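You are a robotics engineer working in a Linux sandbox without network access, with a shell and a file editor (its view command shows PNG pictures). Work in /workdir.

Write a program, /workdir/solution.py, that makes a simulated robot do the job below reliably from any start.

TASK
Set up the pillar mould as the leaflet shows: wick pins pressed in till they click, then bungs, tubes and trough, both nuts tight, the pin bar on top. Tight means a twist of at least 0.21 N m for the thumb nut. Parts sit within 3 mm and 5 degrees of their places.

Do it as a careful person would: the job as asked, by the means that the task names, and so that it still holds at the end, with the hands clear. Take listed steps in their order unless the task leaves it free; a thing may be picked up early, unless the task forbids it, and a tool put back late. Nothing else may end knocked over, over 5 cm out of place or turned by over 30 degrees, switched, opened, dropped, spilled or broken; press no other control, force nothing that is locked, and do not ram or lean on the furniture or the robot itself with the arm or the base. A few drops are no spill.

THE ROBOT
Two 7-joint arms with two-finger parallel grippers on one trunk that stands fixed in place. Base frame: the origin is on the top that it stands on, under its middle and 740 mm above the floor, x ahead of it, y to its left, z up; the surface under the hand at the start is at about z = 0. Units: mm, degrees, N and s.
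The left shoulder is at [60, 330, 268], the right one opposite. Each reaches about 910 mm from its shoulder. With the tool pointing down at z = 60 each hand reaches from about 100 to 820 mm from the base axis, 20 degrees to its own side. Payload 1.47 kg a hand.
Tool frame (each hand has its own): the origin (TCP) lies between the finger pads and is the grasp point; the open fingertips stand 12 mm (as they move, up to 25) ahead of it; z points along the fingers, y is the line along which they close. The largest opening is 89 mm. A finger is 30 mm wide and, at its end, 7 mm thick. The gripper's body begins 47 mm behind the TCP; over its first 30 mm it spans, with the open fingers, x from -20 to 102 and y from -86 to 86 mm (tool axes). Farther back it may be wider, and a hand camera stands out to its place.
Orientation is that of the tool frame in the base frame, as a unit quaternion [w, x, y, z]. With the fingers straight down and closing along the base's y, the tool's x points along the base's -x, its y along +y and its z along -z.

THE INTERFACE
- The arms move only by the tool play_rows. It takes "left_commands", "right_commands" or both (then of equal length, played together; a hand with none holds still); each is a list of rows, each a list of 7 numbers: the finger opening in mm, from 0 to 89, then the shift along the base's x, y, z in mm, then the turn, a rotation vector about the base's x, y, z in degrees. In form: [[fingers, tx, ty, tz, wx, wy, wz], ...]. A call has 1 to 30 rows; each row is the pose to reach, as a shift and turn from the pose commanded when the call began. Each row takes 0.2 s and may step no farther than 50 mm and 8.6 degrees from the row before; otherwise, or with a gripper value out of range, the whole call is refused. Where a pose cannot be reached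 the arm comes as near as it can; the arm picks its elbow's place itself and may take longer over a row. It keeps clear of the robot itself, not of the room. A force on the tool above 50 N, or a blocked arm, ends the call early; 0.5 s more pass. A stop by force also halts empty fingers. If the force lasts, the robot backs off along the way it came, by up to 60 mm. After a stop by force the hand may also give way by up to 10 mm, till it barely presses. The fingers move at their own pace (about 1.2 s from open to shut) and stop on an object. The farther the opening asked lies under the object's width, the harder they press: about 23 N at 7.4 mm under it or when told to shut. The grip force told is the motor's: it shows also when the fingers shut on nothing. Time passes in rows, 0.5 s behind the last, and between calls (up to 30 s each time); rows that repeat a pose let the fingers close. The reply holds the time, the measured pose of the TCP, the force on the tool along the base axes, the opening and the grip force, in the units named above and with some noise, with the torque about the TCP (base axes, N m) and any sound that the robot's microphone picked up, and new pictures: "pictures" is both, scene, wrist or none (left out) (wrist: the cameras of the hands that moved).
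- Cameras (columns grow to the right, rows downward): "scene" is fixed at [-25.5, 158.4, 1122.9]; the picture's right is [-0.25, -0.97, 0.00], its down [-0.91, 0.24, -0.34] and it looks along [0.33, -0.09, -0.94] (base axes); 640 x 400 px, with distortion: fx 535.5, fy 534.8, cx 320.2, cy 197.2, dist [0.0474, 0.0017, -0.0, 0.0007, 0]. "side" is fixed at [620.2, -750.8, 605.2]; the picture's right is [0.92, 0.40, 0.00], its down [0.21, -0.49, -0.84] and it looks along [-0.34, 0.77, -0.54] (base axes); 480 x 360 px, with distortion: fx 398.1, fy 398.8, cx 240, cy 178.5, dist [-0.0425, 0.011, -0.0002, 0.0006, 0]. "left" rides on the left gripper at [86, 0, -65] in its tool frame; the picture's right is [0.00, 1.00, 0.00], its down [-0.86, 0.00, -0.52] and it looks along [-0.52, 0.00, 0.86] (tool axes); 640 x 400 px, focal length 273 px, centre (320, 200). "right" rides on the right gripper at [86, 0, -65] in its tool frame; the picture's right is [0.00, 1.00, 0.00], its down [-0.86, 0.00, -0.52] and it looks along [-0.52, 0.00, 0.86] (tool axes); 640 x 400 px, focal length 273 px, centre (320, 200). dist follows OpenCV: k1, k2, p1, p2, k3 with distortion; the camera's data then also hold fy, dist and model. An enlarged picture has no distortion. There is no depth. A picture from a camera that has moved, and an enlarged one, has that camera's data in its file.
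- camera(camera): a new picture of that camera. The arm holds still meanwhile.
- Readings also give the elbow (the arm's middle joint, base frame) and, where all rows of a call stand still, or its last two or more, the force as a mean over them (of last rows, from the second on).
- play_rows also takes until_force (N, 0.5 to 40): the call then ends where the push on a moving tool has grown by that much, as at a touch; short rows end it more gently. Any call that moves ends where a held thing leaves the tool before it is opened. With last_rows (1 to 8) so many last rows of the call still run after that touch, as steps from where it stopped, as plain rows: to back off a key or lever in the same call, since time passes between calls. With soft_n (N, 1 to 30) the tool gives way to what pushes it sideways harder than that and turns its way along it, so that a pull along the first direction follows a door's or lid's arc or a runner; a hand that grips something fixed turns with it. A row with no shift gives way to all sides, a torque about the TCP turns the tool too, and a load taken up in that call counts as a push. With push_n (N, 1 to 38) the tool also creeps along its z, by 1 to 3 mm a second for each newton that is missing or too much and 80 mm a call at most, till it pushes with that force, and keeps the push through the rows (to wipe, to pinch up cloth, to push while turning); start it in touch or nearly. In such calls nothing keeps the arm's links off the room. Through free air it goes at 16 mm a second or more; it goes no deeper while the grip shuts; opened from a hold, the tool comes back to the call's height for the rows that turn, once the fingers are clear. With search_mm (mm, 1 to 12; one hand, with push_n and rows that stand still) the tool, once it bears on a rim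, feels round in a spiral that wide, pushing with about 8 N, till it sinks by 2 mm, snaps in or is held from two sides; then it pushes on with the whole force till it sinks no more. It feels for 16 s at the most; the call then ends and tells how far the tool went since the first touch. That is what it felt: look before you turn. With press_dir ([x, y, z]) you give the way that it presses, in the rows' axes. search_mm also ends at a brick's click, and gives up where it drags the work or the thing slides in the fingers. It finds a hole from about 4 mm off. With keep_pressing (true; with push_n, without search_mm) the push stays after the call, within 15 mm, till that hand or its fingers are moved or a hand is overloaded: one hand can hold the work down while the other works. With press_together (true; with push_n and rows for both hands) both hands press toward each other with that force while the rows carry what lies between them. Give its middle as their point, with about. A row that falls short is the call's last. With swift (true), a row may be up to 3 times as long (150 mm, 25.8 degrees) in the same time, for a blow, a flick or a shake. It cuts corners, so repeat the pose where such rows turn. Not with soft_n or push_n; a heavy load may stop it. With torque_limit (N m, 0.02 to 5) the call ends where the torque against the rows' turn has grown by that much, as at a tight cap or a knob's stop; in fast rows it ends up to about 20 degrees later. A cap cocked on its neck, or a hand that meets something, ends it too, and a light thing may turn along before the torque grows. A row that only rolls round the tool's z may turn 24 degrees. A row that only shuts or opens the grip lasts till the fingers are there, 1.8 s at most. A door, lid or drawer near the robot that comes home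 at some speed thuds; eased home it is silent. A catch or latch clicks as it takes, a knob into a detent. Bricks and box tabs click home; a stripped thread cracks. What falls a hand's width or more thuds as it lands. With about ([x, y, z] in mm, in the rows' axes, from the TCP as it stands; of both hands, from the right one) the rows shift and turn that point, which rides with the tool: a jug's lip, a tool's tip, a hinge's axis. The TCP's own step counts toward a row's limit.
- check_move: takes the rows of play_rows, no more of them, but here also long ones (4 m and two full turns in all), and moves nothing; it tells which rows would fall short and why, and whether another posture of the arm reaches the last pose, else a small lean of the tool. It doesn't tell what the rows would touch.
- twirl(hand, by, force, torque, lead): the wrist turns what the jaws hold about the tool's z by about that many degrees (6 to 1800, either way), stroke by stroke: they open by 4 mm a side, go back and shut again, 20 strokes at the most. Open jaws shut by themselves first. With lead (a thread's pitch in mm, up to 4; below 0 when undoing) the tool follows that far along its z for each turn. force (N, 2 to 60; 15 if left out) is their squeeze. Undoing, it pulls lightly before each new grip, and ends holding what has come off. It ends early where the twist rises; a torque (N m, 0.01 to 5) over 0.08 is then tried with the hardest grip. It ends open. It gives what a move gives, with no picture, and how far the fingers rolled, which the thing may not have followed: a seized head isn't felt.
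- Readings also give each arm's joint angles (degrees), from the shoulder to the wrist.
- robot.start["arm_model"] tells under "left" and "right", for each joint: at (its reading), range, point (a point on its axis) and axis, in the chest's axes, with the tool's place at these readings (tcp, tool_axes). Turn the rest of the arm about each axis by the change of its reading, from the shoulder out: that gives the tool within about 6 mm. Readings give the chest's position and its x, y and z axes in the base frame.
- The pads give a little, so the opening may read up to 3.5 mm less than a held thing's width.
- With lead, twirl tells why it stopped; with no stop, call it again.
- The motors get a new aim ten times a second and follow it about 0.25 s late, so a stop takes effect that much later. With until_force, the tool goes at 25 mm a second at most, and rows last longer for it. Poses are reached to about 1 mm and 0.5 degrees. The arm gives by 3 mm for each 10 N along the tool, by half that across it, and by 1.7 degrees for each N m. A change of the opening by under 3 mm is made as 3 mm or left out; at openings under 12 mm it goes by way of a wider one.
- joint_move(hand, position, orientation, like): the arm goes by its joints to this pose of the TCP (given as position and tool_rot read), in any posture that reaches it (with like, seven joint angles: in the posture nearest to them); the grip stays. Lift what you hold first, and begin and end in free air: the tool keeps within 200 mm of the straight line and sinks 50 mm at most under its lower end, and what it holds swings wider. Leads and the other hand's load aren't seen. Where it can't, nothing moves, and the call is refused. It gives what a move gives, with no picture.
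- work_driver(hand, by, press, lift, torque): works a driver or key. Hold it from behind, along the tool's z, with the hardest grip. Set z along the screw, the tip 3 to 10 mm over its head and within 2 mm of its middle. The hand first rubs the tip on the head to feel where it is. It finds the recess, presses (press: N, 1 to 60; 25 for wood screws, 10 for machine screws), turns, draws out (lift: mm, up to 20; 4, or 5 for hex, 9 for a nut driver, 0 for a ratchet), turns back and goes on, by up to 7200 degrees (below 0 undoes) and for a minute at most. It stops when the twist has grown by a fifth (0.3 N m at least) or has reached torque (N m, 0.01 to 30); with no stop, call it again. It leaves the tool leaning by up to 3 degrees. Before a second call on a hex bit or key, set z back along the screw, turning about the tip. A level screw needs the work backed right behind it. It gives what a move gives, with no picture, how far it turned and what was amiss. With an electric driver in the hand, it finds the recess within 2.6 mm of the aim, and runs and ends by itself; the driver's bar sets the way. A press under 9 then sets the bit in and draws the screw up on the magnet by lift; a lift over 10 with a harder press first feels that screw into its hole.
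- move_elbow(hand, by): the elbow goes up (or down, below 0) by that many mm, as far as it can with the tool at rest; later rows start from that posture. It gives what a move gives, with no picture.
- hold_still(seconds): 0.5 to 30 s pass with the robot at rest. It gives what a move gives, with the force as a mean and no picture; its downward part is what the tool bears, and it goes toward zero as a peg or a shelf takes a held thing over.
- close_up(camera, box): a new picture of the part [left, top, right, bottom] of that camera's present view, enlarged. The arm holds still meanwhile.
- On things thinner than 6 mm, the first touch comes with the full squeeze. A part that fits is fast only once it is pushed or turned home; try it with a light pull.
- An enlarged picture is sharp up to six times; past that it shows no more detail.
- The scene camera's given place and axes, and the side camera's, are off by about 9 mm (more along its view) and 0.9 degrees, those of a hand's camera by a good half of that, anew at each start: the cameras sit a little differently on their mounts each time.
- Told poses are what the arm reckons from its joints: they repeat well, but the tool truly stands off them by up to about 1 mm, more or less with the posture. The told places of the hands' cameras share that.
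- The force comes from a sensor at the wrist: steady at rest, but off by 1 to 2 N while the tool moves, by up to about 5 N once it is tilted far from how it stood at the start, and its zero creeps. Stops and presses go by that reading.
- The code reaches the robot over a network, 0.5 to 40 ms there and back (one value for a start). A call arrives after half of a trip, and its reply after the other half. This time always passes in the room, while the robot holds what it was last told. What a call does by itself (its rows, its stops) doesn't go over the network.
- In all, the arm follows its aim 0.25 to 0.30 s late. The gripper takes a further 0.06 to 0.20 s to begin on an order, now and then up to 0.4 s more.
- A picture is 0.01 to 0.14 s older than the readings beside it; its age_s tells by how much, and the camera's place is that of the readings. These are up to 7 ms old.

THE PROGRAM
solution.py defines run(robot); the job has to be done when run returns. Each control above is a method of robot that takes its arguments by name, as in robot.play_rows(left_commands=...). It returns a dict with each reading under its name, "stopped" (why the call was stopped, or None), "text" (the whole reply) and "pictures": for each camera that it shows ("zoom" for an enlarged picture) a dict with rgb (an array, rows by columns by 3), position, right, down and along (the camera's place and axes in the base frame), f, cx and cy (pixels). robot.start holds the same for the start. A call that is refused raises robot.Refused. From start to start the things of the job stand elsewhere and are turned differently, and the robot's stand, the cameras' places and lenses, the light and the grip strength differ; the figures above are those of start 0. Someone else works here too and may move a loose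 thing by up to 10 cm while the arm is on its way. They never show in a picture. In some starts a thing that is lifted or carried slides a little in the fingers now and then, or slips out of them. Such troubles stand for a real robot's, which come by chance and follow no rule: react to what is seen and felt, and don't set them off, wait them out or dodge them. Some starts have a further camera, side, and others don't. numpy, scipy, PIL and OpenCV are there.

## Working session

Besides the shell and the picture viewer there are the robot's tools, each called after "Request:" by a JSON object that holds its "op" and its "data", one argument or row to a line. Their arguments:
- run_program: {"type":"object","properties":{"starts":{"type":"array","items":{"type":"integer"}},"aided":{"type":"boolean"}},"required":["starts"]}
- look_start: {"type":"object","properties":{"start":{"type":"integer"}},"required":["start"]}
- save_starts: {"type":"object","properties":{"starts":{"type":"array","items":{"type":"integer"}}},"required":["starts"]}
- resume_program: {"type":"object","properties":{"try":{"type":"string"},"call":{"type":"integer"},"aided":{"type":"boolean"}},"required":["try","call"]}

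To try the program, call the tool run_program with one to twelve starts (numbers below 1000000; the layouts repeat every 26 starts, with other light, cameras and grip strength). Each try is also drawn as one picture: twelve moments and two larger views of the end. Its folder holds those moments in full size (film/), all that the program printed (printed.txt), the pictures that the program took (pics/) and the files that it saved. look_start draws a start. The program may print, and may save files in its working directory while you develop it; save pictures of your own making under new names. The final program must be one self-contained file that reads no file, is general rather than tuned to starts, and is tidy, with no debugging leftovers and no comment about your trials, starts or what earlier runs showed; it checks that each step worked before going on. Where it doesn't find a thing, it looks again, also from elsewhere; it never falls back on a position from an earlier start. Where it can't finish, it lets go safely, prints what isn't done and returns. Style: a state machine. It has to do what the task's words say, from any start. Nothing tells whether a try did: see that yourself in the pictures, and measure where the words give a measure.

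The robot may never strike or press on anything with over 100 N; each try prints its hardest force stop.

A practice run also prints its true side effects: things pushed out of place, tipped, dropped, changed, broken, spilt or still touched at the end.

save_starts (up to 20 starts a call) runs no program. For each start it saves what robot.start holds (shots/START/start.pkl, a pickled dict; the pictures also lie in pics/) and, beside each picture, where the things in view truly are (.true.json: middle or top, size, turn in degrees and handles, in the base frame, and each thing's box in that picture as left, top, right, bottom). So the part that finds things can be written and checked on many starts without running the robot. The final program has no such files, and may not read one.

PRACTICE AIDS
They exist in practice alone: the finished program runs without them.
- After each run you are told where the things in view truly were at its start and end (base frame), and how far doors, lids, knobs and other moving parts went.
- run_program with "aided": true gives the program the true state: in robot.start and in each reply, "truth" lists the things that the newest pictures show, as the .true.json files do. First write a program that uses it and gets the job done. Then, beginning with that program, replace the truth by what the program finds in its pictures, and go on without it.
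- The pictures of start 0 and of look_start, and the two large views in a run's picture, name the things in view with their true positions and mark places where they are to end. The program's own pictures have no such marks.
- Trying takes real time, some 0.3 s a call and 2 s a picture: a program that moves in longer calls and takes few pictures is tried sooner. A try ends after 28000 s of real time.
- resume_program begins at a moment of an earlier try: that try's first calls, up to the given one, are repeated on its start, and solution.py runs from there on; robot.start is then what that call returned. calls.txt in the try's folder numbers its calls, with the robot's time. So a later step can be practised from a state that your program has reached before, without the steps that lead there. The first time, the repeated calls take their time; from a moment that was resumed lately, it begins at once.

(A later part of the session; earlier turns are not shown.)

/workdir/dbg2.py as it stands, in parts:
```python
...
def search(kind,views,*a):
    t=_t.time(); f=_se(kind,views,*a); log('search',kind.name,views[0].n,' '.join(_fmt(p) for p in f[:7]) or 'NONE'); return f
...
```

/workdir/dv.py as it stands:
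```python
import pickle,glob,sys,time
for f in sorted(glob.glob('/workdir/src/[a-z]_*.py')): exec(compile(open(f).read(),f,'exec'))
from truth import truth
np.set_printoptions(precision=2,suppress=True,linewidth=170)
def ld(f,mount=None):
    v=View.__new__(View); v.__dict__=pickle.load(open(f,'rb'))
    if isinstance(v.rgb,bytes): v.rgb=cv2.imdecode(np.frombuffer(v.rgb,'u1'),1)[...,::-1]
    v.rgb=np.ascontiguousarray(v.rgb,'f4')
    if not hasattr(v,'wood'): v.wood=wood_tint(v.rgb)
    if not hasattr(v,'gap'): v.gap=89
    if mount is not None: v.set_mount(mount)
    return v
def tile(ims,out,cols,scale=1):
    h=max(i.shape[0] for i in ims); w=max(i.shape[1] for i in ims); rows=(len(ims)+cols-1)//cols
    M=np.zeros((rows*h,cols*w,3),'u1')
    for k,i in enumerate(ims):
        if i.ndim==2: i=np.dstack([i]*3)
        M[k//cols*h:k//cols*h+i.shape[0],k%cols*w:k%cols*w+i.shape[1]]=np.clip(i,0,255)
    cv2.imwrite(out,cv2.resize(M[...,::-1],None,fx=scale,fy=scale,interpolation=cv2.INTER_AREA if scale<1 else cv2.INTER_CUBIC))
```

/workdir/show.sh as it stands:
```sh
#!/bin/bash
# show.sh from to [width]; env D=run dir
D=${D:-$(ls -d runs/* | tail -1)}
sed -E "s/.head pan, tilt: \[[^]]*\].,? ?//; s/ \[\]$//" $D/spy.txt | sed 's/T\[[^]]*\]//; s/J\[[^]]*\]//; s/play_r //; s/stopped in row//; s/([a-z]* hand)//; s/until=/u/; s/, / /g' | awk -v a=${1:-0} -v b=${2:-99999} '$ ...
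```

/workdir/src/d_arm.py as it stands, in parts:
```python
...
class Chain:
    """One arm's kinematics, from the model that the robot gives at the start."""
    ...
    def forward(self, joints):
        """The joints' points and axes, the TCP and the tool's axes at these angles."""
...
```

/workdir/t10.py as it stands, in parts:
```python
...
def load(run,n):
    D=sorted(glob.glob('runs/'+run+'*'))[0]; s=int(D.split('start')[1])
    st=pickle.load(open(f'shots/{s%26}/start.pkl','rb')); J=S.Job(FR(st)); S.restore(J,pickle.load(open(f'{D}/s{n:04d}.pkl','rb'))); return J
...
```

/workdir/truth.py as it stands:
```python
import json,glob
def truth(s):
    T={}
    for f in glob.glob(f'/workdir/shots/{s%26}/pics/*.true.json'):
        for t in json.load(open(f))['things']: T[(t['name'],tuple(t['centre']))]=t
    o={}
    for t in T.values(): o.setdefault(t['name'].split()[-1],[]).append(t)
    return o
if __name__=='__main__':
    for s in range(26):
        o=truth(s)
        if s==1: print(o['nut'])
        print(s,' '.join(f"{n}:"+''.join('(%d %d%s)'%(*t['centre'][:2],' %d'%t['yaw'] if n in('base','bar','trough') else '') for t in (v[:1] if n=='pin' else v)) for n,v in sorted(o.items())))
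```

Request:
{"op": "run_program", "data": {
  "starts": [27,28,30,32,34,37,39,41,44,46,47,51],
  "aided": true
}}

```text
start 27: the program ran to its end; ended at 243 s after 157 calls; force stops 0; side effects: none; picture: runs/031_start27/film.png
truly, at the start (base frame, mm): mould base middle [337.0, -126.0, 63.0], turned -88.0 degrees; bung middle [344.0, 147.0, 10.0], turned 65.0 degrees; mould tube middle [342.0, -572.0, 45.0], turned -28.0 degrees; bung middle [493.0, 337.0, 10.0], turned 61.0 degrees; mould tube middle [118.0, -154.0, 45.0], turned 142.0 degrees; bung middle [465.0, 249.0, 10.0], turned 50.0 degrees; mould tube middle [409.0, -354.0, 45.0], turned 60.0 degrees; bung middle [150.0, -77.0, 10.0], turned -18.0 degrees; mould tube middle [287.0, -459.0, 45.0], turned 16.0 degrees; bung middle [404.0, 361.0, 10.0], turned -131.0 degrees; mould tube middle [222.0, -347.0, 45.0], turned -137.0 degrees; pouring trough middle [218.0, -100.0, 8.0], turned -91.0 degrees; pin bar middle [445.0, -89.0, 8.0], turned -87.0 degrees; wick pin middle [150.0, 226.0, 74.0], turned 82.0 degrees; wick pin middle [145.0, 186.0, 74.0], turned 82.0 degrees; wick pin middle [142.0, 145.0, 74.0], turned 82.0 degrees
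truly, at the end (base frame, mm): mould base middle [337.0, -126.0, 63.0], turned -88.0 degrees; bung middle [344.0, 147.0, 10.0], turned 65.0 degrees; mould tube middle [342.0, -572.0, 45.0], turned -28.0 degrees; bung middle [493.0, 337.0, 10.0], turned 61.0 degrees; mould tube middle [118.0, -154.0, 45.0], turned 142.0 degrees; bung middle [465.0, 249.0, 10.0], turned 50.0 degrees; mould tube middle [409.0, -354.0, 45.0], turned 60.0 degrees; bung middle [150.0, -77.0, 10.0], turned -18.0 degrees; mould tube middle [287.0, -459.0, 45.0], turned 16.0 degrees; bung middle [404.0, 361.0, 10.0], turned -131.0 degrees; mould tube middle [222.0, -347.0, 45.0], turned -137.0 degrees; pouring trough middle [218.0, -100.0, 8.0], turned -91.0 degrees; pin bar middle [445.0, -89.0, 8.0], turned -87.0 degrees; wick pin middle [150.0, 225.0, 74.0], turned 82.0 degrees; wick pin middle [145.0, 186.0, 74.0], turned 82.0 degrees; wick pin middle [142.0, 144.0, 74.0], turned 82.0 degrees
Stopped: the pin could not be fitted
Not done: pin at +0, pin at +50, pin at +100, bung at -100, bung at -50, bung at +0, bung at +50, bung at +100, tube at -100, tube at -50, tube at +0, tube at +50, tube at +100, trough at +0, nut at -160, nut at +160, bar at +0

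start 28: the program ran to its end; ended at 164 s after 94 calls; force stops 0; side effects: pm pin5 is still touched; picture: runs/031_start28/film.png
truly, at the start (base frame, mm): mould base middle [362.0, 229.0, 63.0], turned -87.0 degrees; bung middle [93.0, 477.0, 10.0], turned -92.0 degrees; mould tube middle [230.0, -155.0, 45.0], turned 92.0 degrees; bung middle [509.0, 605.0, 10.0], turned 147.0 degrees; mould tube middle [336.0, -72.0, 45.0], turned -174.0 degrees; bung middle [129.0, 550.0, 10.0], turned 57.0 degrees; mould tube middle [506.0, -119.0, 45.0], turned 80.0 degrees; bung middle [388.0, 575.0, 10.0], turned -19.0 degrees; mould tube middle [378.0, -146.0, 45.0], turned -42.0 degrees; bung middle [405.0, 653.0, 10.0], turned -124.0 degrees; mould tube middle [290.0, -186.0, 45.0], turned 113.0 degrees; pouring trough middle [158.0, 80.0, 8.0], turned -78.0 degrees; pin bar middle [458.0, 177.0, 8.0], turned 97.0 degrees; wick pin middle [268.0, 566.0, 74.0], turned 86.0 degrees; wick pin middle [265.0, 526.0, 74.0], turned 86.0 degrees; wick pin middle [265.0, 485.0, 74.0], turned 86.0 degrees
truly, at the end (base frame, mm): mould base middle [362.0, 229.0, 63.0], turned -87.0 degrees; bung middle [93.0, 477.0, 10.0], turned -92.0 degrees; mould tube middle [230.0, -155.0, 45.0], turned 92.0 degrees; bung middle [509.0, 605.0, 10.0], turned 147.0 degrees; mould tube middle [336.0, -72.0, 45.0], turned -174.0 degrees; bung middle [129.0, 550.0, 10.0], turned 57.0 degrees; mould tube middle [506.0, -119.0, 45.0], turned 80.0 degrees; bung middle [388.0, 575.0, 10.0], turned -19.0 degrees; mould tube middle [378.0, -146.0, 45.0], turned -42.0 degrees; bung middle [405.0, 653.0, 10.0], turned -124.0 degrees; mould tube middle [290.0,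 -186.0, 45.0], turned 113.0 degrees; pouring trough middle [158.0, 80.0, 8.0], turned -78.0 degrees; pin bar middle [470.0, 183.0, 8.0], turned 93.0 degrees; wick pin middle [268.0, 566.0, 74.0], turned 86.0 degrees; wick pin middle [265.0, 526.0, 74.0], turned 86.0 degrees; wick pin middle [265.0, 485.0, 74.0], turned 86.0 degrees
Stopped: something is in the pin's way
Not done: pin at -100, pin at -50, pin at +0, pin at +50, pin at +100, bung at -100, bung at -50, bung at +0, bung at +50, bung at +100, tube at -100, tube at -50, tube at +0, tube at +50, tube at +100, trough at +0, nut at -160, nut at +160, bar at +0

start 30: the program ran to its end; ended at 1352 s after 656 calls; force stops 0; side effects: none; picture: runs/031_start30/film.png
truly, at the start (base frame, mm): mould base middle [339.0, -92.0, 63.0], turned -90.0 degrees; bung middle [405.0, 411.0, 10.0], turned -57.0 degrees; mould tube middle [482.0, -349.0, 45.0], turned 12.0 degrees; bung middle [452.0, 41.0, 10.0], turned 121.0 degrees; mould tube middle [107.0, -135.0, 45.0], turned 14.0 degrees; bung middle [456.0, 102.0, 10.0], turned -89.0 degrees; mould tube middle [238.0, -386.0, 45.0], turned -45.0 degrees; bung middle [381.0, 137.0, 10.0], turned -175.0 degrees; mould tube middle [344.0, -331.0, 45.0], turned 22.0 degrees; bung middle [185.0, 335.0, 10.0], turned 151.0 degrees; mould tube middle [526.0, -534.0, 45.0], turned 16.0 degrees; pouring trough middle [227.0, -148.0, 8.0], turned -91.0 degrees; pin bar middle [448.0, -180.0, 8.0], turned -103.0 degrees; wick pin middle [203.0, 236.0, 74.0], turned 56.0 degrees; wick pin middle [180.0, 202.0, 74.0], turned 56.0 degrees; wick pin middle [159.0, 166.0, 74.0], turned 56.0 degrees
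truly, at the end (base frame, mm): mould base middle [339.0, -92.0, 63.0], turned -90.0 degrees; bung middle [339.0, -42.0, 22.0], turned -142.0 degrees; mould tube middle [340.0, -41.0, 61.0], turned 73.0 degrees; bung middle [338.0, -192.0, 22.0], turned 126.0 degrees; mould tube middle [339.0, -141.0, 61.0], turned -136.0 degrees; bung middle [339.0, -142.0, 22.0], turned -106.0 degrees; mould tube middle [338.0, -191.0, 61.0], turned -15.0 degrees; bung middle [339.0, -92.0, 22.0], turned 70.0 degrees; mould tube middle [340.0, 8.0, 61.0], turned 97.0 degrees; bung middle [340.0, 8.0, 22.0], turned 92.0 degrees; mould tube middle [339.0, -91.0, 61.0], turned 105.0 degrees; pouring trough middle [339.0, -91.0, 114.0], turned -90.0 degrees; pin bar middle [337.0, -91.0, 130.0], turned -90.0 degrees; wick pin middle [339.0, -92.0, 80.0], turned 153.0 degrees; wick pin middle [339.0, -42.0, 80.0], turned 152.0 degrees; wick pin middle [339.0, 8.0, 80.0], turned 178.0 degrees
The mould is set up.

start 32: the program ran to its end; ended at 660 s after 381 calls; force stops 0; side effects: none; picture: runs/031_start32/film.png
truly, at the start (base frame, mm): mould base middle [333.0, 200.0, 63.0], turned -90.0 degrees; bung middle [105.0, 581.0, 10.0], turned 2.0 degrees; mould tube middle [439.0, -29.0, 45.0], turned -151.0 degrees; bung middle [515.0, 473.0, 10.0], turned -144.0 degrees; mould tube middle [451.0, -122.0, 45.0], turned 116.0 degrees; bung middle [411.0, 661.0, 10.0], turned -12.0 degrees; mould tube middle [181.0, -67.0, 45.0], turned -78.0 degrees; bung middle [118.0, 221.0, 10.0], turned 67.0 degrees; mould tube middle [289.0, -80.0, 45.0], turned -56.0 degrees; bung middle [145.0, 425.0, 10.0], turned 134.0 degrees; mould tube middle [243.0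, -143.0, 45.0], turned -106.0 degrees; pouring trough middle [230.0, 189.0, 8.0], turned -90.0 degrees; pin bar middle [420.0, 142.0, 8.0], turned -90.0 degrees; wick pin middle [267.0, 623.0, 74.0], turned 108.0 degrees; wick pin middle [279.0, 584.0, 74.0], turned 108.0 degrees; wick pin middle [295.0, 546.0, 74.0], turned 108.0 degrees
truly, at the end (base frame, mm): mould base middle [333.0, 200.0, 63.0], turned -90.0 degrees; bung middle [333.0, 150.0, 22.0], turned -139.0 degrees; mould tube middle [439.0, -29.0, 45.0], turned -151.0 degrees; bung middle [333.0, 100.0, 22.0], turned 131.0 degrees; mould tube middle [451.0, -122.0, 45.0], turned 116.0 degrees; bung middle [334.0, 200.0, 22.0], turned -116.0 degrees; mould tube middle [181.0, -67.0, 45.0], turned -78.0 degrees; bung middle [154.0, 265.0, 14.0], turned 164.0 degrees; mould tube middle [289.0, -80.0, 45.0], turned -56.0 degrees; bung middle [145.0, 425.0, 10.0], turned 134.0 degrees; mould tube middle [243.0, -143.0, 45.0], turned -106.0 degrees; pouring trough middle [230.0, 189.0, 8.0], turned -90.0 degrees; pin bar middle [469.0, 228.0, 8.0], turned -88.0 degrees; wick pin middle [334.0, 300.0, 80.0], turned 12.0 degrees; wick pin middle [334.0, 250.0, 80.0], turned -25.0 degrees; wick pin middle [333.0, 200.0, 80.0], turned -26.0 degrees
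Stopped: the bung could not be fitted
Not done: bung at +50, bung at +100, tube at -100, tube at -50, tube at +0, tube at +50, tube at +100, trough at +0, nut at -160, nut at +160, bar at +0

start 34: the program ran to its end; ended at 1477 s after 708 calls; force stops 0; side effects: none; picture: runs/031_start34/film.png
truly, at the start (base frame, mm): mould base middle [298.0, 37.0, 63.0], turned -94.0 degrees; bung middle [262.0, 430.0, 10.0], turned -162.0 degrees; mould tube middle [303.0, -383.0, 45.0], turned 155.0 degrees; bung middle [378.0, 424.0, 10.0], turned -110.0 degrees; mould tube middle [215.0, -294.0, 45.0], turned -91.0 degrees; bung middle [280.0, 327.0, 10.0], turned -45.0 degrees; mould tube middle [283.0, -209.0, 45.0], turned 116.0 degrees; bung middle [344.0, 302.0, 10.0], turned 103.0 degrees; mould tube middle [521.0, -251.0, 45.0], turned 83.0 degrees; bung middle [73.0, 240.0, 10.0], turned -36.0 degrees; mould tube middle [440.0, -250.0, 45.0], turned -13.0 degrees; pouring trough middle [179.0, -63.0, 8.0], turned 89.0 degrees; pin bar middle [388.0, 121.0, 8.0], turned -89.0 degrees; wick pin middle [191.0, 419.0, 74.0], turned 88.0 degrees; wick pin middle [190.0, 379.0, 74.0], turned 88.0 degrees; wick pin middle [191.0, 337.0, 74.0], turned 88.0 degrees
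truly, at the end (base frame, mm): mould base middle [298.0, 37.0, 63.0], turned -94.0 degrees; bung middle [301.0, 88.0, 22.0], turned 103.0 degrees; mould tube middle [294.0, -12.0, 61.0], turned -134.0 degrees; bung middle [297.0, 38.0, 22.0], turned 162.0 degrees; mould tube middle [290.0, -62.0, 61.0], turned 25.0 degrees; bung middle [294.0, -12.0, 22.0], turned -108.0 degrees; mould tube middle [305.0, 137.0, 61.0], turned 142.0 degrees; bung middle [291.0, -62.0, 22.0], turned 42.0 degrees; mould tube middle [297.0, 37.0, 61.0], turned 125.0 degrees; bung middle [305.0, 138.0, 22.0], turned 48.0 degrees; mould tube middle [301.0, 87.0, 61.0], turned 28.0 degrees; pouring trough middle [298.0, 38.0, 114.0], turned 86.0 degrees; pin bar middle [298.0, 38.0, 130.0], turned -93.0 degrees; wick pin middle [294.0, -13.0, 80.0], turned 88.0 degrees; wick pin middle [298.0, 37.0, 80.0], turned 89.0 degrees; wick pin middle [305.0, 137.0, 80.0], turned 146.0 degrees
The mould is set up.

start 37: the program crashed; ended at 16 s after 12 calls; force stops 2, the hardest at 52 N; side effects: none; picture: runs/031_start37/film.png
truly, at the start (base frame, mm): mould base middle [330.0, 50.0, 63.0], turned -90.0 degrees; bung middle [398.0, 279.0, 10.0], turned -154.0 degrees; mould tube middle [169.0, -213.0, 45.0], turned 35.0 degrees; bung middle [311.0, 510.0, 10.0], turned 96.0 degrees; mould tube middle [421.0, -202.0, 45.0], turned 22.0 degrees; bung middle [487.0, 502.0, 10.0], turned -86.0 degrees; mould tube middle [435.0, -129.0, 45.0], turned 61.0 degrees; bung middle [153.0, 264.0, 10.0], turned 139.0 degrees; mould tube middle [335.0, -428.0, 45.0], turned 103.0 degrees; bung middle [8.0, 244.0, 10.0], turned -73.0 degrees; mould tube middle [399.0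, -352.0, 45.0], turned -47.0 degrees; pouring trough middle [235.0, 50.0, 8.0], turned -90.0 degrees; pin bar middle [428.0, 74.0, 8.0], turned 83.0 degrees; wick pin middle [280.0, 430.0, 74.0], turned 92.0 degrees; wick pin middle [282.0, 390.0, 74.0], turned 92.0 degrees; wick pin middle [286.0, 348.0, 74.0], turned 92.0 degrees
truly, at the end (base frame, mm): mould base middle [330.0, 50.0, 63.0], turned -90.0 degrees; bung middle [398.0, 279.0, 10.0], turned -154.0 degrees; mould tube middle [169.0, -213.0, 45.0], turned 35.0 degrees; bung middle [311.0, 510.0, 10.0], turned 96.0 degrees; mould tube middle [421.0, -202.0, 45.0], turned 22.0 degrees; bung middle [487.0, 502.0, 10.0], turned -86.0 degrees; mould tube middle [435.0, -129.0, 45.0], turned 61.0 degrees; bung middle [153.0, 264.0, 10.0], turned 139.0 degrees; mould tube middle [335.0, -428.0, 45.0], turned 103.0 degrees; bung middle [8.0, 244.0, 10.0], turned -73.0 degrees; mould tube middle [399.0, -352.0, 45.0], turned -47.0 degrees; pouring trough middle [235.0, 50.0, 8.0], turned -90.0 degrees; pin bar middle [428.0, 74.0, 8.0], turned 83.0 degrees; wick pin middle [280.0, 430.0, 74.0], turned 92.0 degrees; wick pin middle [282.0, 390.0, 74.0], turned 92.0 degrees; wick pin middle [286.0, 348.0, 74.0], turned 92.0 degrees
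Stopped: the arm met something on its way
Traceback (most recent call last):
  File "solution.py", line 1251, in run
    job.run(); log('END real %.0f'%(_t.time()-job.robot.t0))
    ~~~~~~~^^
  File "solution.py", line 818, in run
    self.withdraw()
    ~~~~~~~~~~~~~^^
  File "solution.py", line 862, in withdraw
    self.park(hand)
    ~~~~~~~~~^^^^^^
  File "solution.py", line 856, in park
    self.go(hand, *self.room.outlook(hand, 70, lean=0))
    ~~~~~~~^^^^^^^^^^^^^^^^^^^^^^^^^^^^^^^^^^^^^^^^^^^^
  File "solution.py", line 852, in go
    raise Stuck("the arm met something on its way")
<run_path>.Stuck: the arm met something on its way

start 39: the program ran to its end; ended at 299 s after 171 calls; force stops 0; side effects: pm pin2 is still touched; picture: runs/031_start39/film.png
truly, at the start (base frame, mm): mould base middle [324.0, 96.0, 63.0], turned -89.0 degrees; bung middle [471.0, 265.0, 10.0], turned -85.0 degrees; mould tube middle [472.0, 69.0, 45.0], turned -35.0 degrees; bung middle [142.0, 195.0, 10.0], turned -162.0 degrees; mould tube middle [479.0, -108.0, 45.0], turned -122.0 degrees; bung middle [464.0, 464.0, 10.0], turned 113.0 degrees; mould tube middle [172.0, -252.0, 45.0], turned -64.0 degrees; bung middle [373.0, 419.0, 10.0], turned 169.0 degrees; mould tube middle [412.0, 121.0, 45.0], turned 6.0 degrees; bung middle [410.0, 350.0, 10.0], turned -2.0 degrees; mould tube middle [238.0, -132.0, 45.0], turned -170.0 degrees; pouring trough middle [229.0, 80.0, 8.0], turned -91.0 degrees; pin bar middle [128.0, -1.0, 8.0], turned -94.0 degrees; wick pin middle [198.0, 528.0, 74.0], turned 111.0 degrees; wick pin middle [212.0, 490.0, 74.0], turned 111.0 degrees; wick pin middle [229.0, 452.0, 74.0], turned 111.0 degrees
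truly, at the end (base frame, mm): mould base middle [324.0, 96.0, 63.0], turned -89.0 degrees; bung middle [471.0, 265.0, 10.0], turned -85.0 degrees; mould tube middle [472.0, 69.0, 45.0], turned -35.0 degrees; bung middle [142.0, 195.0, 10.0], turned -162.0 degrees; mould tube middle [479.0, -108.0, 45.0], turned -122.0 degrees; bung middle [464.0, 464.0, 10.0], turned 113.0 degrees; mould tube middle [172.0, -252.0, 45.0], turned -64.0 degrees; bung middle [373.0, 419.0, 10.0], turned 169.0 degrees; mould tube middle [412.0, 121.0, 45.0], turned 6.0 degrees; bung middle [410.0, 350.0, 10.0], turned -2.0 degrees; mould tube middle [238.0, -132.0, 45.0], turned -170.0 degrees; pouring trough middle [219.0, 94.0, 8.0], turned -89.0 degrees; pin bar middle [128.0, -1.0, 8.0], turned -94.0 degrees; wick pin middle [198.0, 528.0, 74.0], turned 111.0 degrees; wick pin middle [304.0, 621.0, 325.0], turned 88.0 degrees; wick pin middle [324.0, 96.0, 80.0], turned -25.0 degrees
Stopped: something is in the pin's way
Not done: pin at +50, pin at +100, bung at -100, bung at -50, bung at +0, bung at +50, bung at +100, tube at -100, tube at -50, tube at +0, tube at +50, tube at +100, trough at +0, nut at -160, nut at +160, bar at +0

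start 41: the program ran to its end; ended at 20 s after 15 calls; force stops 0; side effects: none; picture: runs/031_start41/film.png
truly, at the start (base frame, mm): mould base middle [340.0, -121.0, 63.0], turned -90.0 degrees; bung middle [457.0, 286.0, 10.0], turned -105.0 degrees; mould tube middle [476.0, -221.0, 45.0], turned 19.0 degrees; bung middle [232.0, 360.0, 10.0], turned 36.0 degrees; mould tube middle [283.0, -379.0, 45.0], turned -80.0 degrees; bung middle [466.0, 164.0, 10.0], turned -136.0 degrees; mould tube middle [365.0, -415.0, 45.0], turned -116.0 degrees; bung middle [265.0, 175.0, 10.0], turned -99.0 degrees; mould tube middle [197.0, -371.0, 45.0], turned 121.0 degrees; bung middle [451.0, 76.0, 10.0], turned 142.0 degrees; mould tube middle [441.0, -558.0, 45.0], turned -28.0 degrees; pouring trough middle [225.0, -143.0, 8.0], turned -91.0 degrees; pin bar middle [414.0, -148.0, 8.0], turned -91.0 degrees; wick pin middle [112.0, 183.0, 74.0], turned 102.0 degrees; wick pin middle [120.0, 144.0, 74.0], turned 102.0 degrees; wick pin middle [132.0, 104.0, 74.0], turned 102.0 degrees
truly, at the end (base frame, mm): mould base middle [340.0, -121.0, 63.0], turned -90.0 degrees; bung middle [457.0, 286.0, 10.0], turned -105.0 degrees; mould tube middle [476.0, -221.0, 45.0], turned 19.0 degrees; bung middle [232.0, 360.0, 10.0], turned 36.0 degrees; mould tube middle [283.0, -379.0, 45.0], turned -80.0 degrees; bung middle [466.0, 164.0, 10.0], turned -136.0 degrees; mould tube middle [365.0, -415.0, 45.0], turned -116.0 degrees; bung middle [265.0, 175.0, 10.0], turned -99.0 degrees; mould tube middle [197.0, -371.0, 45.0], turned 121.0 degrees; bung middle [451.0, 76.0, 10.0], turned 142.0 degrees; mould tube middle [441.0, -558.0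, 45.0], turned -28.0 degrees; pouring trough middle [225.0, -143.0, 8.0], turned -91.0 degrees; pin bar middle [414.0, -148.0, 8.0], turned -91.0 degrees; wick pin middle [112.0, 183.0, 74.0], turned 102.0 degrees; wick pin middle [120.0, 144.0, 74.0], turned 102.0 degrees; wick pin middle [132.0, 104.0, 74.0], turned 102.0 degrees
Stopped: there is no way for the arm
Not done: pin at -100, pin at -50, pin at +0, pin at +50, pin at +100, bung at -100, bung at -50, bung at +0, bung at +50, bung at +100, tube at -100, tube at -50, tube at +0, tube at +50, tube at +100, trough at +0, nut at -160, nut at +160, bar at +0

start 44: the program ran to its end; ended at 1444 s after 730 calls; force stops 0; side effects: pm bar is still touched; picture: runs/031_start44/film.png
truly, at the start (base frame, mm): mould base middle [333.0, 217.0, 63.0], turned -92.0 degrees; bung middle [399.0, 705.0, 10.0], turned -92.0 degrees; mould tube middle [318.0, -249.0, 45.0], turned -134.0 degrees; bung middle [95.0, 566.0, 10.0], turned 131.0 degrees; mould tube middle [108.0, 62.0, 45.0], turned 38.0 degrees; bung middle [195.0, 441.0, 10.0], turned -115.0 degrees; mould tube middle [425.0, 0.0, 45.0], turned -127.0 degrees; bung middle [332.0, 651.0, 10.0], turned -166.0 degrees; mould tube middle [120.0, -175.0, 45.0], turned -52.0 degrees; bung middle [454.0, 544.0, 10.0], turned 90.0 degrees; mould tube middle [184.0, -177.0, 45.0], turned -18.0 degrees; pouring trough middle [235.0, 200.0, 8.0], turned -90.0 degrees; pin bar middle [432.0, 202.0, 8.0], turned -96.0 degrees; thumb nut middle [244.0, -14.0, 12.0], turned 26.0 degrees; thumb nut middle [281.0, -129.0, 12.0], turned 127.0 degrees; pin rack middle [263.0, 515.0, 15.0], turned -93.0 degrees
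truly, at the end (base frame, mm): mould base middle [333.0, 217.0, 63.0], turned -92.0 degrees; bung middle [335.0, 266.0, 22.0], turned 170.0 degrees; mould tube middle [333.0, 216.0, 61.0], turned -91.0 degrees; bung middle [331.0, 166.0, 22.0], turned -8.0 degrees; mould tube middle [335.0, 266.0, 61.0], turned 50.0 degrees; bung middle [337.0, 316.0, 22.0], turned 4.0 degrees; mould tube middle [337.0, 316.0, 61.0], turned -144.0 degrees; bung middle [333.0, 216.0, 22.0], turned 80.0 degrees; mould tube middle [328.0, 116.0, 61.0], turned -114.0 degrees; bung middle [329.0, 116.0, 22.0], turned 4.0 degrees; mould tube middle [331.0, 166.0, 61.0], turned -50.0 degrees; pouring trough middle [333.0, 216.0, 114.0], turned 88.0 degrees; pin bar middle [190.0, 687.0, 359.0], turned 70.0 degrees; wick pin middle [336.0, 317.0, 80.0], turned -30.0 degrees; wick pin middle [340.0, 265.0, 79.0], turned -43.0 degrees; wick pin middle [338.0, 215.0, 79.0], turned -34.0 degrees
Stopped: the bar does not go in
Not done: bar at +0

start 46: the program ran to its end; ended at 1419 s after 758 calls; force stops 0; side effects: none; picture: runs/031_start46/film.png
truly, at the start (base frame, mm): mould base middle [334.0, 2.0, 63.0], turned -94.0 degrees; bung middle [409.0, 358.0, 10.0], turned 116.0 degrees; mould tube middle [91.0, -49.0, 45.0], turned 120.0 degrees; bung middle [478.0, 312.0, 10.0], turned 56.0 degrees; mould tube middle [129.0, -215.0, 45.0], turned -116.0 degrees; bung middle [392.0, 266.0, 10.0], turned 38.0 degrees; mould tube middle [103.0, -152.0, 45.0], turned 137.0 degrees; bung middle [97.0, 207.0, 10.0], turned 14.0 degrees; mould tube middle [344.0, -308.0, 45.0], turned -94.0 degrees; bung middle [448.0, 180.0, 10.0], turned -82.0 degrees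; mould tube middle [258.0, -332.0, 45.0], turned -176.0 degrees; pouring trough middle [229.0, 22.0, 8.0], turned -91.0 degrees; pin bar middle [428.0, -28.0, 8.0], turned -94.0 degrees; wick pin middle [274.0, 388.0, 74.0], turned 109.0 degrees; wick pin middle [287.0, 350.0, 74.0], turned 109.0 degrees; wick pin middle [303.0, 312.0, 74.0], turned 109.0 degrees
truly, at the end (base frame, mm): mould base middle [334.0, 1.0, 63.0], turned -94.0 degrees; bung middle [338.0, 51.0, 22.0], turned 49.0 degrees; mould tube middle [338.0, 52.0, 61.0], turned 100.0 degrees; bung middle [334.0, 1.0, 22.0], turned -9.0 degrees; mould tube middle [331.0, -48.0, 61.0], turned -119.0 degrees; bung middle [331.0, -48.0, 22.0], turned -18.0 degrees; mould tube middle [334.0, 2.0, 61.0], turned -153.0 degrees; bung middle [341.0, 101.0, 22.0], turned 24.0 degrees; mould tube middle [340.0, 100.0, 61.0], turned -37.0 degrees; bung middle [327.0, -98.0, 22.0], turned -136.0 degrees; mould tube middle [326.0, -99.0, 61.0], turned -166.0 degrees; pouring trough middle [335.0, 2.0, 114.0], turned -94.0 degrees; pin bar middle [436.0, -30.0, 8.0], turned -95.0 degrees; wick pin middle [341.0, 101.0, 80.0], turned 40.0 degrees; wick pin middle [337.0, 51.0, 80.0], turned 83.0 degrees; wick pin middle [334.0, 1.0, 80.0], turned 84.0 degrees
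Stopped: the nut could not be fitted
Not done: nut at +160, bar at +0

start 47: the program ran to its end; ended at 116 s after 68 calls; force stops 0; side effects: none; picture: runs/031_start47/film.png
truly, at the start (base frame, mm): mould base middle [334.0, 16.0, 63.0], turned -90.0 degrees; bung middle [555.0, 443.0, 10.0], turned -93.0 degrees; mould tube middle [415.0, -429.0, 45.0], turned 66.0 degrees; bung middle [359.0, 344.0, 10.0], turned 57.0 degrees; mould tube middle [539.0, -219.0, 45.0], turned -153.0 degrees; bung middle [279.0, 525.0, 10.0], turned 56.0 degrees; mould tube middle [399.0, -335.0, 45.0], turned 163.0 degrees; bung middle [442.0, 261.0, 10.0], turned 179.0 degrees; mould tube middle [346.0, -411.0, 45.0], turned -120.0 degrees; bung middle [290.0, 412.0, 10.0], turned 52.0 degrees; mould tube middle [268.0, -364.0, 45.0], turned 90.0 degrees; pouring trough middle [155.0, 31.0, 8.0], turned 68.0 degrees; pin bar middle [435.0, -61.0, 8.0], turned 81.0 degrees; wick pin middle [152.0, 410.0, 74.0], turned 105.0 degrees; wick pin middle [163.0, 371.0, 74.0], turned 105.0 degrees; wick pin middle [176.0, 332.0, 74.0], turned 105.0 degrees
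truly, at the end (base frame, mm): mould base middle [334.0, 16.0, 63.0], turned -90.0 degrees; bung middle [555.0, 443.0, 10.0], turned -93.0 degrees; mould tube middle [415.0, -429.0, 45.0], turned 66.0 degrees; bung middle [359.0, 344.0, 10.0], turned 57.0 degrees; mould tube middle [539.0, -219.0, 45.0], turned -153.0 degrees; bung middle [279.0, 525.0, 10.0], turned 56.0 degrees; mould tube middle [399.0, -335.0, 45.0], turned 163.0 degrees; bung middle [442.0, 261.0, 10.0], turned 179.0 degrees; mould tube middle [346.0, -411.0, 45.0], turned -120.0 degrees; bung middle [290.0, 412.0, 10.0], turned 52.0 degrees; mould tube middle [268.0, -364.0, 45.0], turned 90.0 degrees; pouring trough middle [155.0, 31.0, 8.0], turned 68.0 degrees; pin bar middle [435.0, -61.0, 8.0], turned 81.0 degrees; wick pin middle [265.0, -130.0, 2.0], turned -16.0 degrees; wick pin middle [163.0, 371.0, 74.0], turned 105.0 degrees; wick pin middle [176.0, 332.0, 74.0], turned 105.0 degrees
Stopped: the arm met something on its way
Not done: pin at -100, pin at -50, pin at +0, pin at +50, pin at +100, bung at -100, bung at -50, bung at +0, bung at +50, bung at +100, tube at -100, tube at -50, tube at +0, tube at +50, tube at +100, trough at +0, nut at -160, nut at +160, bar at +0

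start 51: the program ran to its end; ended at 765 s after 452 calls; force stops 0; side effects: none; picture: runs/031_start51/film.png
truly, at the start (base frame, mm): mould base middle [286.0, 58.0, 63.0], turned -91.0 degrees; bung middle [539.0, 306.0, 10.0], turned 69.0 degrees; mould tube middle [301.0, -219.0, 45.0], turned -98.0 degrees; bung middle [285.0, 536.0, 10.0], turned -35.0 degrees; mould tube middle [175.0, -179.0, 45.0], turned 94.0 degrees; bung middle [385.0, 254.0, 10.0], turned 42.0 degrees; mould tube middle [339.0, -307.0, 45.0], turned -135.0 degrees; bung middle [-11.0, 123.0, 10.0], turned -110.0 degrees; mould tube middle [53.0, -72.0, 45.0], turned 25.0 degrees; bung middle [194.0, 273.0, 10.0], turned 162.0 degrees; mould tube middle [387.0, -219.0, 45.0], turned -62.0 degrees; pouring trough middle [136.0, 43.0, 8.0], turned -89.0 degrees; pin bar middle [396.0, -41.0, 8.0], turned -105.0 degrees; wick pin middle [282.0, 445.0, 74.0], turned 100.0 degrees; wick pin middle [289.0, 405.0, 74.0], turned 100.0 degrees; wick pin middle [299.0, 365.0, 74.0], turned 100.0 degrees
truly, at the end (base frame, mm): mould base middle [286.0, 58.0, 63.0], turned -91.0 degrees; bung middle [288.0, 108.0, 22.0], turned 45.0 degrees; mould tube middle [301.0, -219.0, 45.0], turned -98.0 degrees; bung middle [285.0, 8.0, 22.0], turned -136.0 degrees; mould tube middle [175.0, -179.0, 45.0], turned 94.0 degrees; bung middle [284.0, -42.0, 22.0], turned -19.0 degrees; mould tube middle [339.0, -307.0, 45.0], turned -135.0 degrees; bung middle [230.0, 161.0, 16.0], turned -80.0 degrees; mould tube middle [53.0, -72.0, 45.0], turned 25.0 degrees; bung middle [287.0, 58.0, 22.0], turned 174.0 degrees; mould tube middle [387.0, -219.0, 45.0], turned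 -62.0 degrees; pouring trough middle [136.0, 43.0, 8.0], turned -89.0 degrees; pin bar middle [396.0, -41.0, 8.0], turned -105.0 degrees; wick pin middle [289.0, 158.0, 80.0], turned 12.0 degrees; wick pin middle [288.0, 108.0, 80.0], turned -28.0 degrees; wick pin middle [286.0, 58.0, 80.0], turned 87.0 degrees
Stopped: no bung is within reach
Not done: bung at +100, tube at -100, tube at -50, tube at +0, tube at +50, tube at +100, trough at +0, nut at -160, nut at +160, bar at +0
```

```bash
cd /workdir; ./brief.sh 031_start27 031_start28 031_start30 031_start34 031_start39 031_start47 | cut -c1-200
```

```text
== 031_start27
 nomark@30
51: pin -100 r (131 70) T115.2 ppp SNAP@74
77: pin -50 r (136 107) lean-15 T115.7 ppp SNAP@100
103: pin 0 l (142 146) lean-15 BLOCKED@110 [grasp->choose]
112: pin 0 l (142 146) lean-15 BLOCKED@116 [grasp->choose]
118: pin 0 l (142 146) lean-15 BLOCKED@122 [grasp->choose]
124: pin 0 l (142 146) lean-15 BLOCKED@128 [grasp->choose]
130: pin 0 l (142 146) lean-15 BLOCKED@134 [grasp->choose]
136: pin 0 l (142 146) lean-15 BLOCKED@140 [grasp->choose]
142: pin 0 l (142 146) lean-15 BLOCKED@147 [grasp->choose]
149: pin 0 l (142 146) lean-15 BLOCKED@153 [grasp->choose] END real 347
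== 031_start28
52: bar -100 l (459 174) RELAY T29.6
74: pin -100 l (257 406) T136.0 END real 233
== 031_start30
52: pin -100 r (116 100) lean-15 T115.3 ppp SNAP@75
78: pin -50 l (137 135) lean15 T121.5 ppp SNAP@102
105: pin 0 l (205 236) lean-15 T122.7 T123.8 T121.6 ppp SNAP@134
137: pin 50 l (183 206) lean-15 BLOCKED@143 [grasp->choose]
145: pin 50 l (183 206) lean-15 T121.1 ppp SNAP@166
169: pin 100 l (159 171) lean15 BLOCKED@175 [grasp->choose]
177: pin 100 l (159 171) lean15 BLOCKED@181 [grasp->choose]
183: pin 100 l (159 171) lean15 BLOCKED@188 [grasp->choose]
190: pin 100 l (159 171) lean15 T115.2 ppp SNAP@211
214: bung -100 r (452 41) T163.9 POP@235 SNAP, THUD@236
239: bung -50 l (455 101) POP@260 nomark@263
264: bung 0 l (378 136)
288: bung 50 l (406 410) T164.0 nomark@311
312: bung 100 l (188 330) lean30 RELAY T35.8
335: bung 100 l (310 331)
361: tube 100 r (345 -332) T108.6
386: tube 50 r (483 -348) T108.2
410: tube 0 r (528 -532) T108.0
434: tube -50 r (108 -135) lean-15 RELAY nomark@452 T92.7
458: tube -50 r (143 -90) [approach->choose]
463: tube -50 r (142 -91) T108.8
487: tube -100 r (240 -386) lean-15 RELAY nomark@505 T92.9
511: tube -100 r (308 -391) [approach->choose]
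516: tube -100 r (307 -390) T108.3
540: trough 0 r (225 -147) T133.2
566: nut -160 r (396 -388) T161.8 w156 w154 w151 w153!
598: nut 160 r (326 -560) T155.4 w158 w157 w154 w154!
631: bar 0 r (447 -183) T152.0 POP, POP, POP, POP@651 SNAP, SNAP, SNAP@652 END real 1870
== 031_start34
51: pin -100 l (186 259) lean15 T115.7 ppp SNAP@75
78: pin -50 l (194 420) lean15 T122.2 T123.1 T115.6 ppp SNAP@107
110: pin 0 l (192 378) lean15 T122.8 T124.4 T115.8 ppp SNAP@139
142: pin 50 l (189 298) lean-15 T122.2 T123.2 T123.1 T123.3 T124.0 T123.6 T122.5 T124.5 T124.7 T115.6 ppp SNAP@192
195: pin 100 l (192 338) lean15 T115.9 ppp SNAP@218
221: bung -100 l (347 304)
245: bung -50 l (282 324)
271: bung 0 l (266 428) nomark@279 [grasp->choose]
281: bung 0 l (266 428) [approach->choose]
283: bung 0 l (380 426) POP@304
308: bung 50 l (340 479)
332: bung 100 l (77 238) lean30 RELAY SHORT@341 SHORT@345 T35.9
355: bung 100 l (316 286) [approach->choose]
359: bung 100 l (320 285)
384: bar 100 l (390 120) RELAY T29.6
405: tube 100 r (282 -208) slid(-0.5,-0.7,0.0)@422 T108.4
432: tube 50 r (440 -250) T108.1
456: tube 0 r (520 -250) T108.1
480: tube -50 r (303 -382) T108.2
506: tube -100 r (213 -292) lean-15 RELAY nomark@514 [grasp->choose]
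516: tube -100 r (213 -292) lean-15 RELAY nomark@532 T91.9
538: tube -100 r (292 -237) [approach->choose]
543: tube -100 r (292 -236) T108.0
567: trough 0 l (177 -63) T132.0
592: nut -160 r (277 -293) T155.0 w156 w152 w152 w154!
627: nut 160 r (490 -168) lean-15 RELAY nomark@642 T37.1
648: nut 160 r (492 -201) [approach->choose]
651: nut 160 r (491 -201) T154.8 w156 w154 w151 w154!
682: bar 0 l (383 382) T152.1 END real 2031
== 031_start39
52: trough -100 l (228 80) RELAY T26.0
74: pin -100 l (255 377) T115.2 pp SNAP@96
99: pin -50 l (241 417) T115.5 ppp SNAP@122
125: pin 0 l (228 453) T121.4 ppp SNAP@148
151: pin 50 l (214 490) T136.4 END real 456
== 031_start47
52: pin -100 l (153 409) lean15 THUD@67 LEFT@67 END real 192
```

```bash
cd /workdir && D=runs/031_start27 ./show.sh 103 111 260; D=runs/031_start28 ./show.sh 80 94 200;  D=runs/031_start47 ./show.sh 58 68 300; D=runs/031_start37 ./show.sh 0 12 220;  D=runs/031_start41 ./show.sh 8 15 200
```

```text
103 r t171.9 [337.7 -175.2 275.7] F[0.8 0.1 0.5]  g24.0 
   # > let_go -> choose
   # PLAN pin 0.0 left (141.6 146.5 6 82.6) lean -15.0 yaw 323 122 room 8.5 spot None real 257
   # > choose -> approach
104 joint_ r t176.2 [190.8 -686.4 380.4] F[0.5 0.2 0.3]  g24.0 
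105 joint_ l t180.9 [190.7 77.1 275.3] F[-0.5 -0.2 0.1]  g88.8 
106 l t182.1 [163.0 129.9 274.8] F[-0.8 -0.6 0.0]  g88.8 
107 l t184.1 [163.0 129.7 274.8] F[-0.6 -0.4 0.2]  g24.0 
   # search block 108 (142.6 147.5 0 82.5)
   # > approach -> grasp
110 l u4.0 t187.5 [151.0 139.1 219.9] F[-0.4 -0.5 0.2]  g24.0  ['the left forearm leant on something up to 58 N' 'hardest press of base trunk or arm so far: 58 N' ' 14 : the arm was blocked (forearm on something outside); the commanded pose is now the measured
111 l t188.3 [151.0 139.1 219.6] F[-0.4 -0.3 -0.2]  g24.0  ['the left forearm leant on something up to 12 N' 'hardest press of base trunk or arm so far: 58 N']
80 l u4.0 t138.6 [257.1 406.1 179.9] F[0.1 0.3 0.1]  g23.6 
   # marks 81 r2.7 -80:1.2,-0.8 -40:0.4,-0.4
82 l t139.4 [258.2 406.6 179.6] F[0.1 0.1 0.1]  g23.6 
83 l u3 t144.7 [258.1 405.7 107.8] F[0.1 0.0 0.1]  g23.6 
84 l t146.2 [258.1 405.7 107.8] F[0.0 -0.2 0.2]  g4.0 
   # > grasp -> lift
85 l t148.3 [258.2 405.6 179.6] F[0.1 -0.1 -0.3]  g3.6 
86 l t149.5 [257.4 405.4 275.1] F[0.1 0.0 -0.2]  g3.6 
   # hold [ -0.1   0.  101.8] 209.72
   # > lift -> carry
87 l t150.4 [314.3 427.1 275.6] F[-0.2 -0.2 0.2]  g3.6 
88 joint_ l t152.3 [366.4 128.2 275.2] F[0.5 0.2 -0.2]  g3.6 
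   # slid None
90 l u4.0 t156.8 [366.8 129.1 179.8] F[0.1 0.1 -0.2]  g3.6 
   # marks 91 r5.3 -100:-0.8,0.6 -50:-0.8,0.6
   # > carry -> feed
92 l u4.0 t159.7 [366.3 129.2 136.0] F[0.0 -0.2 0.4]  g3.6  [' 11 : TOUCH']
93 l t161.1 [365.4 129.6 274.3] F[0.1 0.1 -0.2]  g3.6 
94 joint_ l t164.0 [189.7 687.8 380.2] F[0.3 0.0 -0.1]  g3.6 
   # END real 233
59 l u4.0 t96.2 [154.1 410.6 180.0] F[0.3 0.3 0.1]  g23.5 
   # marks 60 r2.7 0:1.2,-0.2 40:0.9,0.3 80:0.8,0.7
61 l t97.0 [154.9 410.7 180.2] F[0.2 0.3 0.2]  g23.5 
62 l u3 t102.4 [154.4 411.2 108.4] F[0.2 0.1 0.3]  g23.5 
63 l t103.9 [154.9 411.2 108.5] F[0.4 0.3 0.4]  g4.1 
   # > grasp -> lift
64 l t106.0 [155.1 411.2 180.3] F[0.2 0.5 0.3]  g4.1 
65 l t107.2 [167.9 433.1 275.7] F[0.2 0.3 0.1]  g4.1 
   # hold [24.8  0.  99.5] 225.01
   # > lift -> carry
66 l t109.4 [313.1 468.6 275.0] F[0.2 0.1 -0.2]  g4.1 
67 joint_ l t112.2 [334.6 -85.6 276.1] F[0.3 0.1 -0.3]  g0.0  ['heard: thud' 'stopped : the held thing left the tool; the commanded pose is now the measured one']
68 joint_ l t115.6 [371.4 548.4 380.1] F[-0.1 0.3 -0.1]  g0.0 
   # END real 192
1 joint_ r t3.5 [427.1 -231.5 380.1] F[0.8 0.2 -0.6]  g88.9 
3 joint_ r t5.9 [396.0 -508.0 380.2] F[-0.2 0.0 -0.7]  g88.9 
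5 joint_ r t7.7 [189.7 -686.2 380.5] F[-0.6 0.2 -0.4]  g88.9 
7 joint_ l t11.2 [427.0 231.1 379.9] F[0.2 0.1 0.6]  g88.9 
9 joint_ l t13.0 [395.5 508.9 379.8] F[0.5 0.0 0.1]  g88.9 
11 joint_ l t14.6 [282.8 633.2 378.4] F[-0.2 -0.2 -0.3]  g88.9  ['stopped : the force on the tool passed its limit at 50 N (the readings are from after the stop); the commanded pose is now the measured one']
12 joint_ l t15.6 [278.1 632.9 380.6] F[0.2 0.0 -0.9]  g88.9  ['stopped : the force on the tool passed its limit at 52 N (the readings are from after the stop); the commanded pose is now the measured one']
9 joint_ l t13.3 [421.7 446.5 380.1] F[0.2 0.1 -0.5]  g88.7 
11 l t14.9 [427.2 429.0 379.9] F[0.2 0.5 -0.5]  g88.7 
13 joint_ l t16.9 [341.8 75.7 380.2] F[-0.2 0.2 -0.4]  g88.7 
15 joint_ l t19.5 [434.2 395.0 380.0] F[-0.1 0.0 -0.2]  g88.7 
   # END real 29
```

```bash
cd /workdir && grep -h -E "leant" runs/031_start27/spy.txt runs/031_start30/spy.txt | grep -o -E "^[0-9]+ |\[[-0-9., ]*\] F|J\[[^]]*\]|up to [0-9]+ N" | paste -s -d' ' | sed 's/ N /\n/g' | awk 'NR<3 || NR>16'; grep -l leant runs/*/spy.txt; ls runs/031_start27/film | head -20; python3 - <<'F'
import sys; sys.argv=sys.argv[:1]
from dv import *
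st=pickle.load(open('shots/1/start.pkl','rb')); print({k:(v['position']) for k,v in st['pictures'].items()})
ch=Chain(st,'left')
import re
for l in open('runs/031_start27/spy.txt'):
    if l.startswith('110 '): q=np.array(eval(re.search(r'J(\[[^\]]*\])',l).group(1)),float); print(ch.forward(q)[0],ch.forward(q)[2])
F
```

```text
110  [151.0, 139.1, 219.9] F J[58, -41, 0, 151, 5, 84, -160] up to 58
111  [151.0, 139.1, 219.6] F J[58, -41, 0, 151, 5, 84, -160] up to 12
147  [156.5, 135.1, 245.9] F J[60, -40, -2, 146, 4, 88, -159] up to 49
148  [156.5, 135.0, 246.0] F J[60, -40, -2, 146, 4, 88, -159] up to 8
149  [163.6, 130.3, 275.5] F J[60, -38, -2, 141, 4, 92, -159] up to 5
153  [154.6, 136.1, 233.1] F J[55, -40, 2, 148, 6, 86, -162] up to 48
143  [198.0, 212.7, 238.0] F J[24, -55, 0, 156, 12, 89, -131] up to 56
175  [166.4, 154.4, 243.7] F J[58, -41, 2, 147, 0, 89, -5] up to 56
176  [166.5, 154.2, 244.2] F J[58, -41, 2, 147, 0, 89, -5] up to 10
177  [171.0, 147.1, 275.4] F J[57, -40, 2, 141, 0, 93, -5] up to 5
181  [165.2, 157.3, 231.7] F J[57, -41, 2, 149, 0, 88, -5] up to 53
182  [165.2, 157.2, 231.7] F J[57, -41, 2, 149, 0, 88, -5] up to 7
183  [171.0, 146.3, 275.0] F J[57, -39, 2, 141, 0, 94, -5] up to 5
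188  [164.8, 156.5, 231.8] F J[51, -42, 7, 150, 3, 87, -8] up to 55 N
runs/019_start1/spy.txt
runs/031_start27/spy.txt
runs/031_start30/spy.txt
00_0s.png
01_18s.png
02_30s.png
03_48s.png
04_68s.png
05_92s.png
06_111s.png
07_125s.png
08_153s.png
09_187s.png
10_209s.png
11_243s.png
{'scene': array([  60.1,   -9.4, 1214.1]), 'right': array([ 274.3, -449.1,  430.2]), 'left': array([304.7, -35. , 393.8]), 'side': array([ -888.6, -1411.7,   694. ])}
[[ 60.   329.9  268.  ]
 [ 60.   329.9  268.  ]
 [-41.88 492.97 489.13]
 [-20.89 459.35 523.53]
 [163.72 163.9  479.23]
 [163.72 163.9  479.23]
 [183.87 117.06 367.04]] [153.75 140.75 222.22]
```

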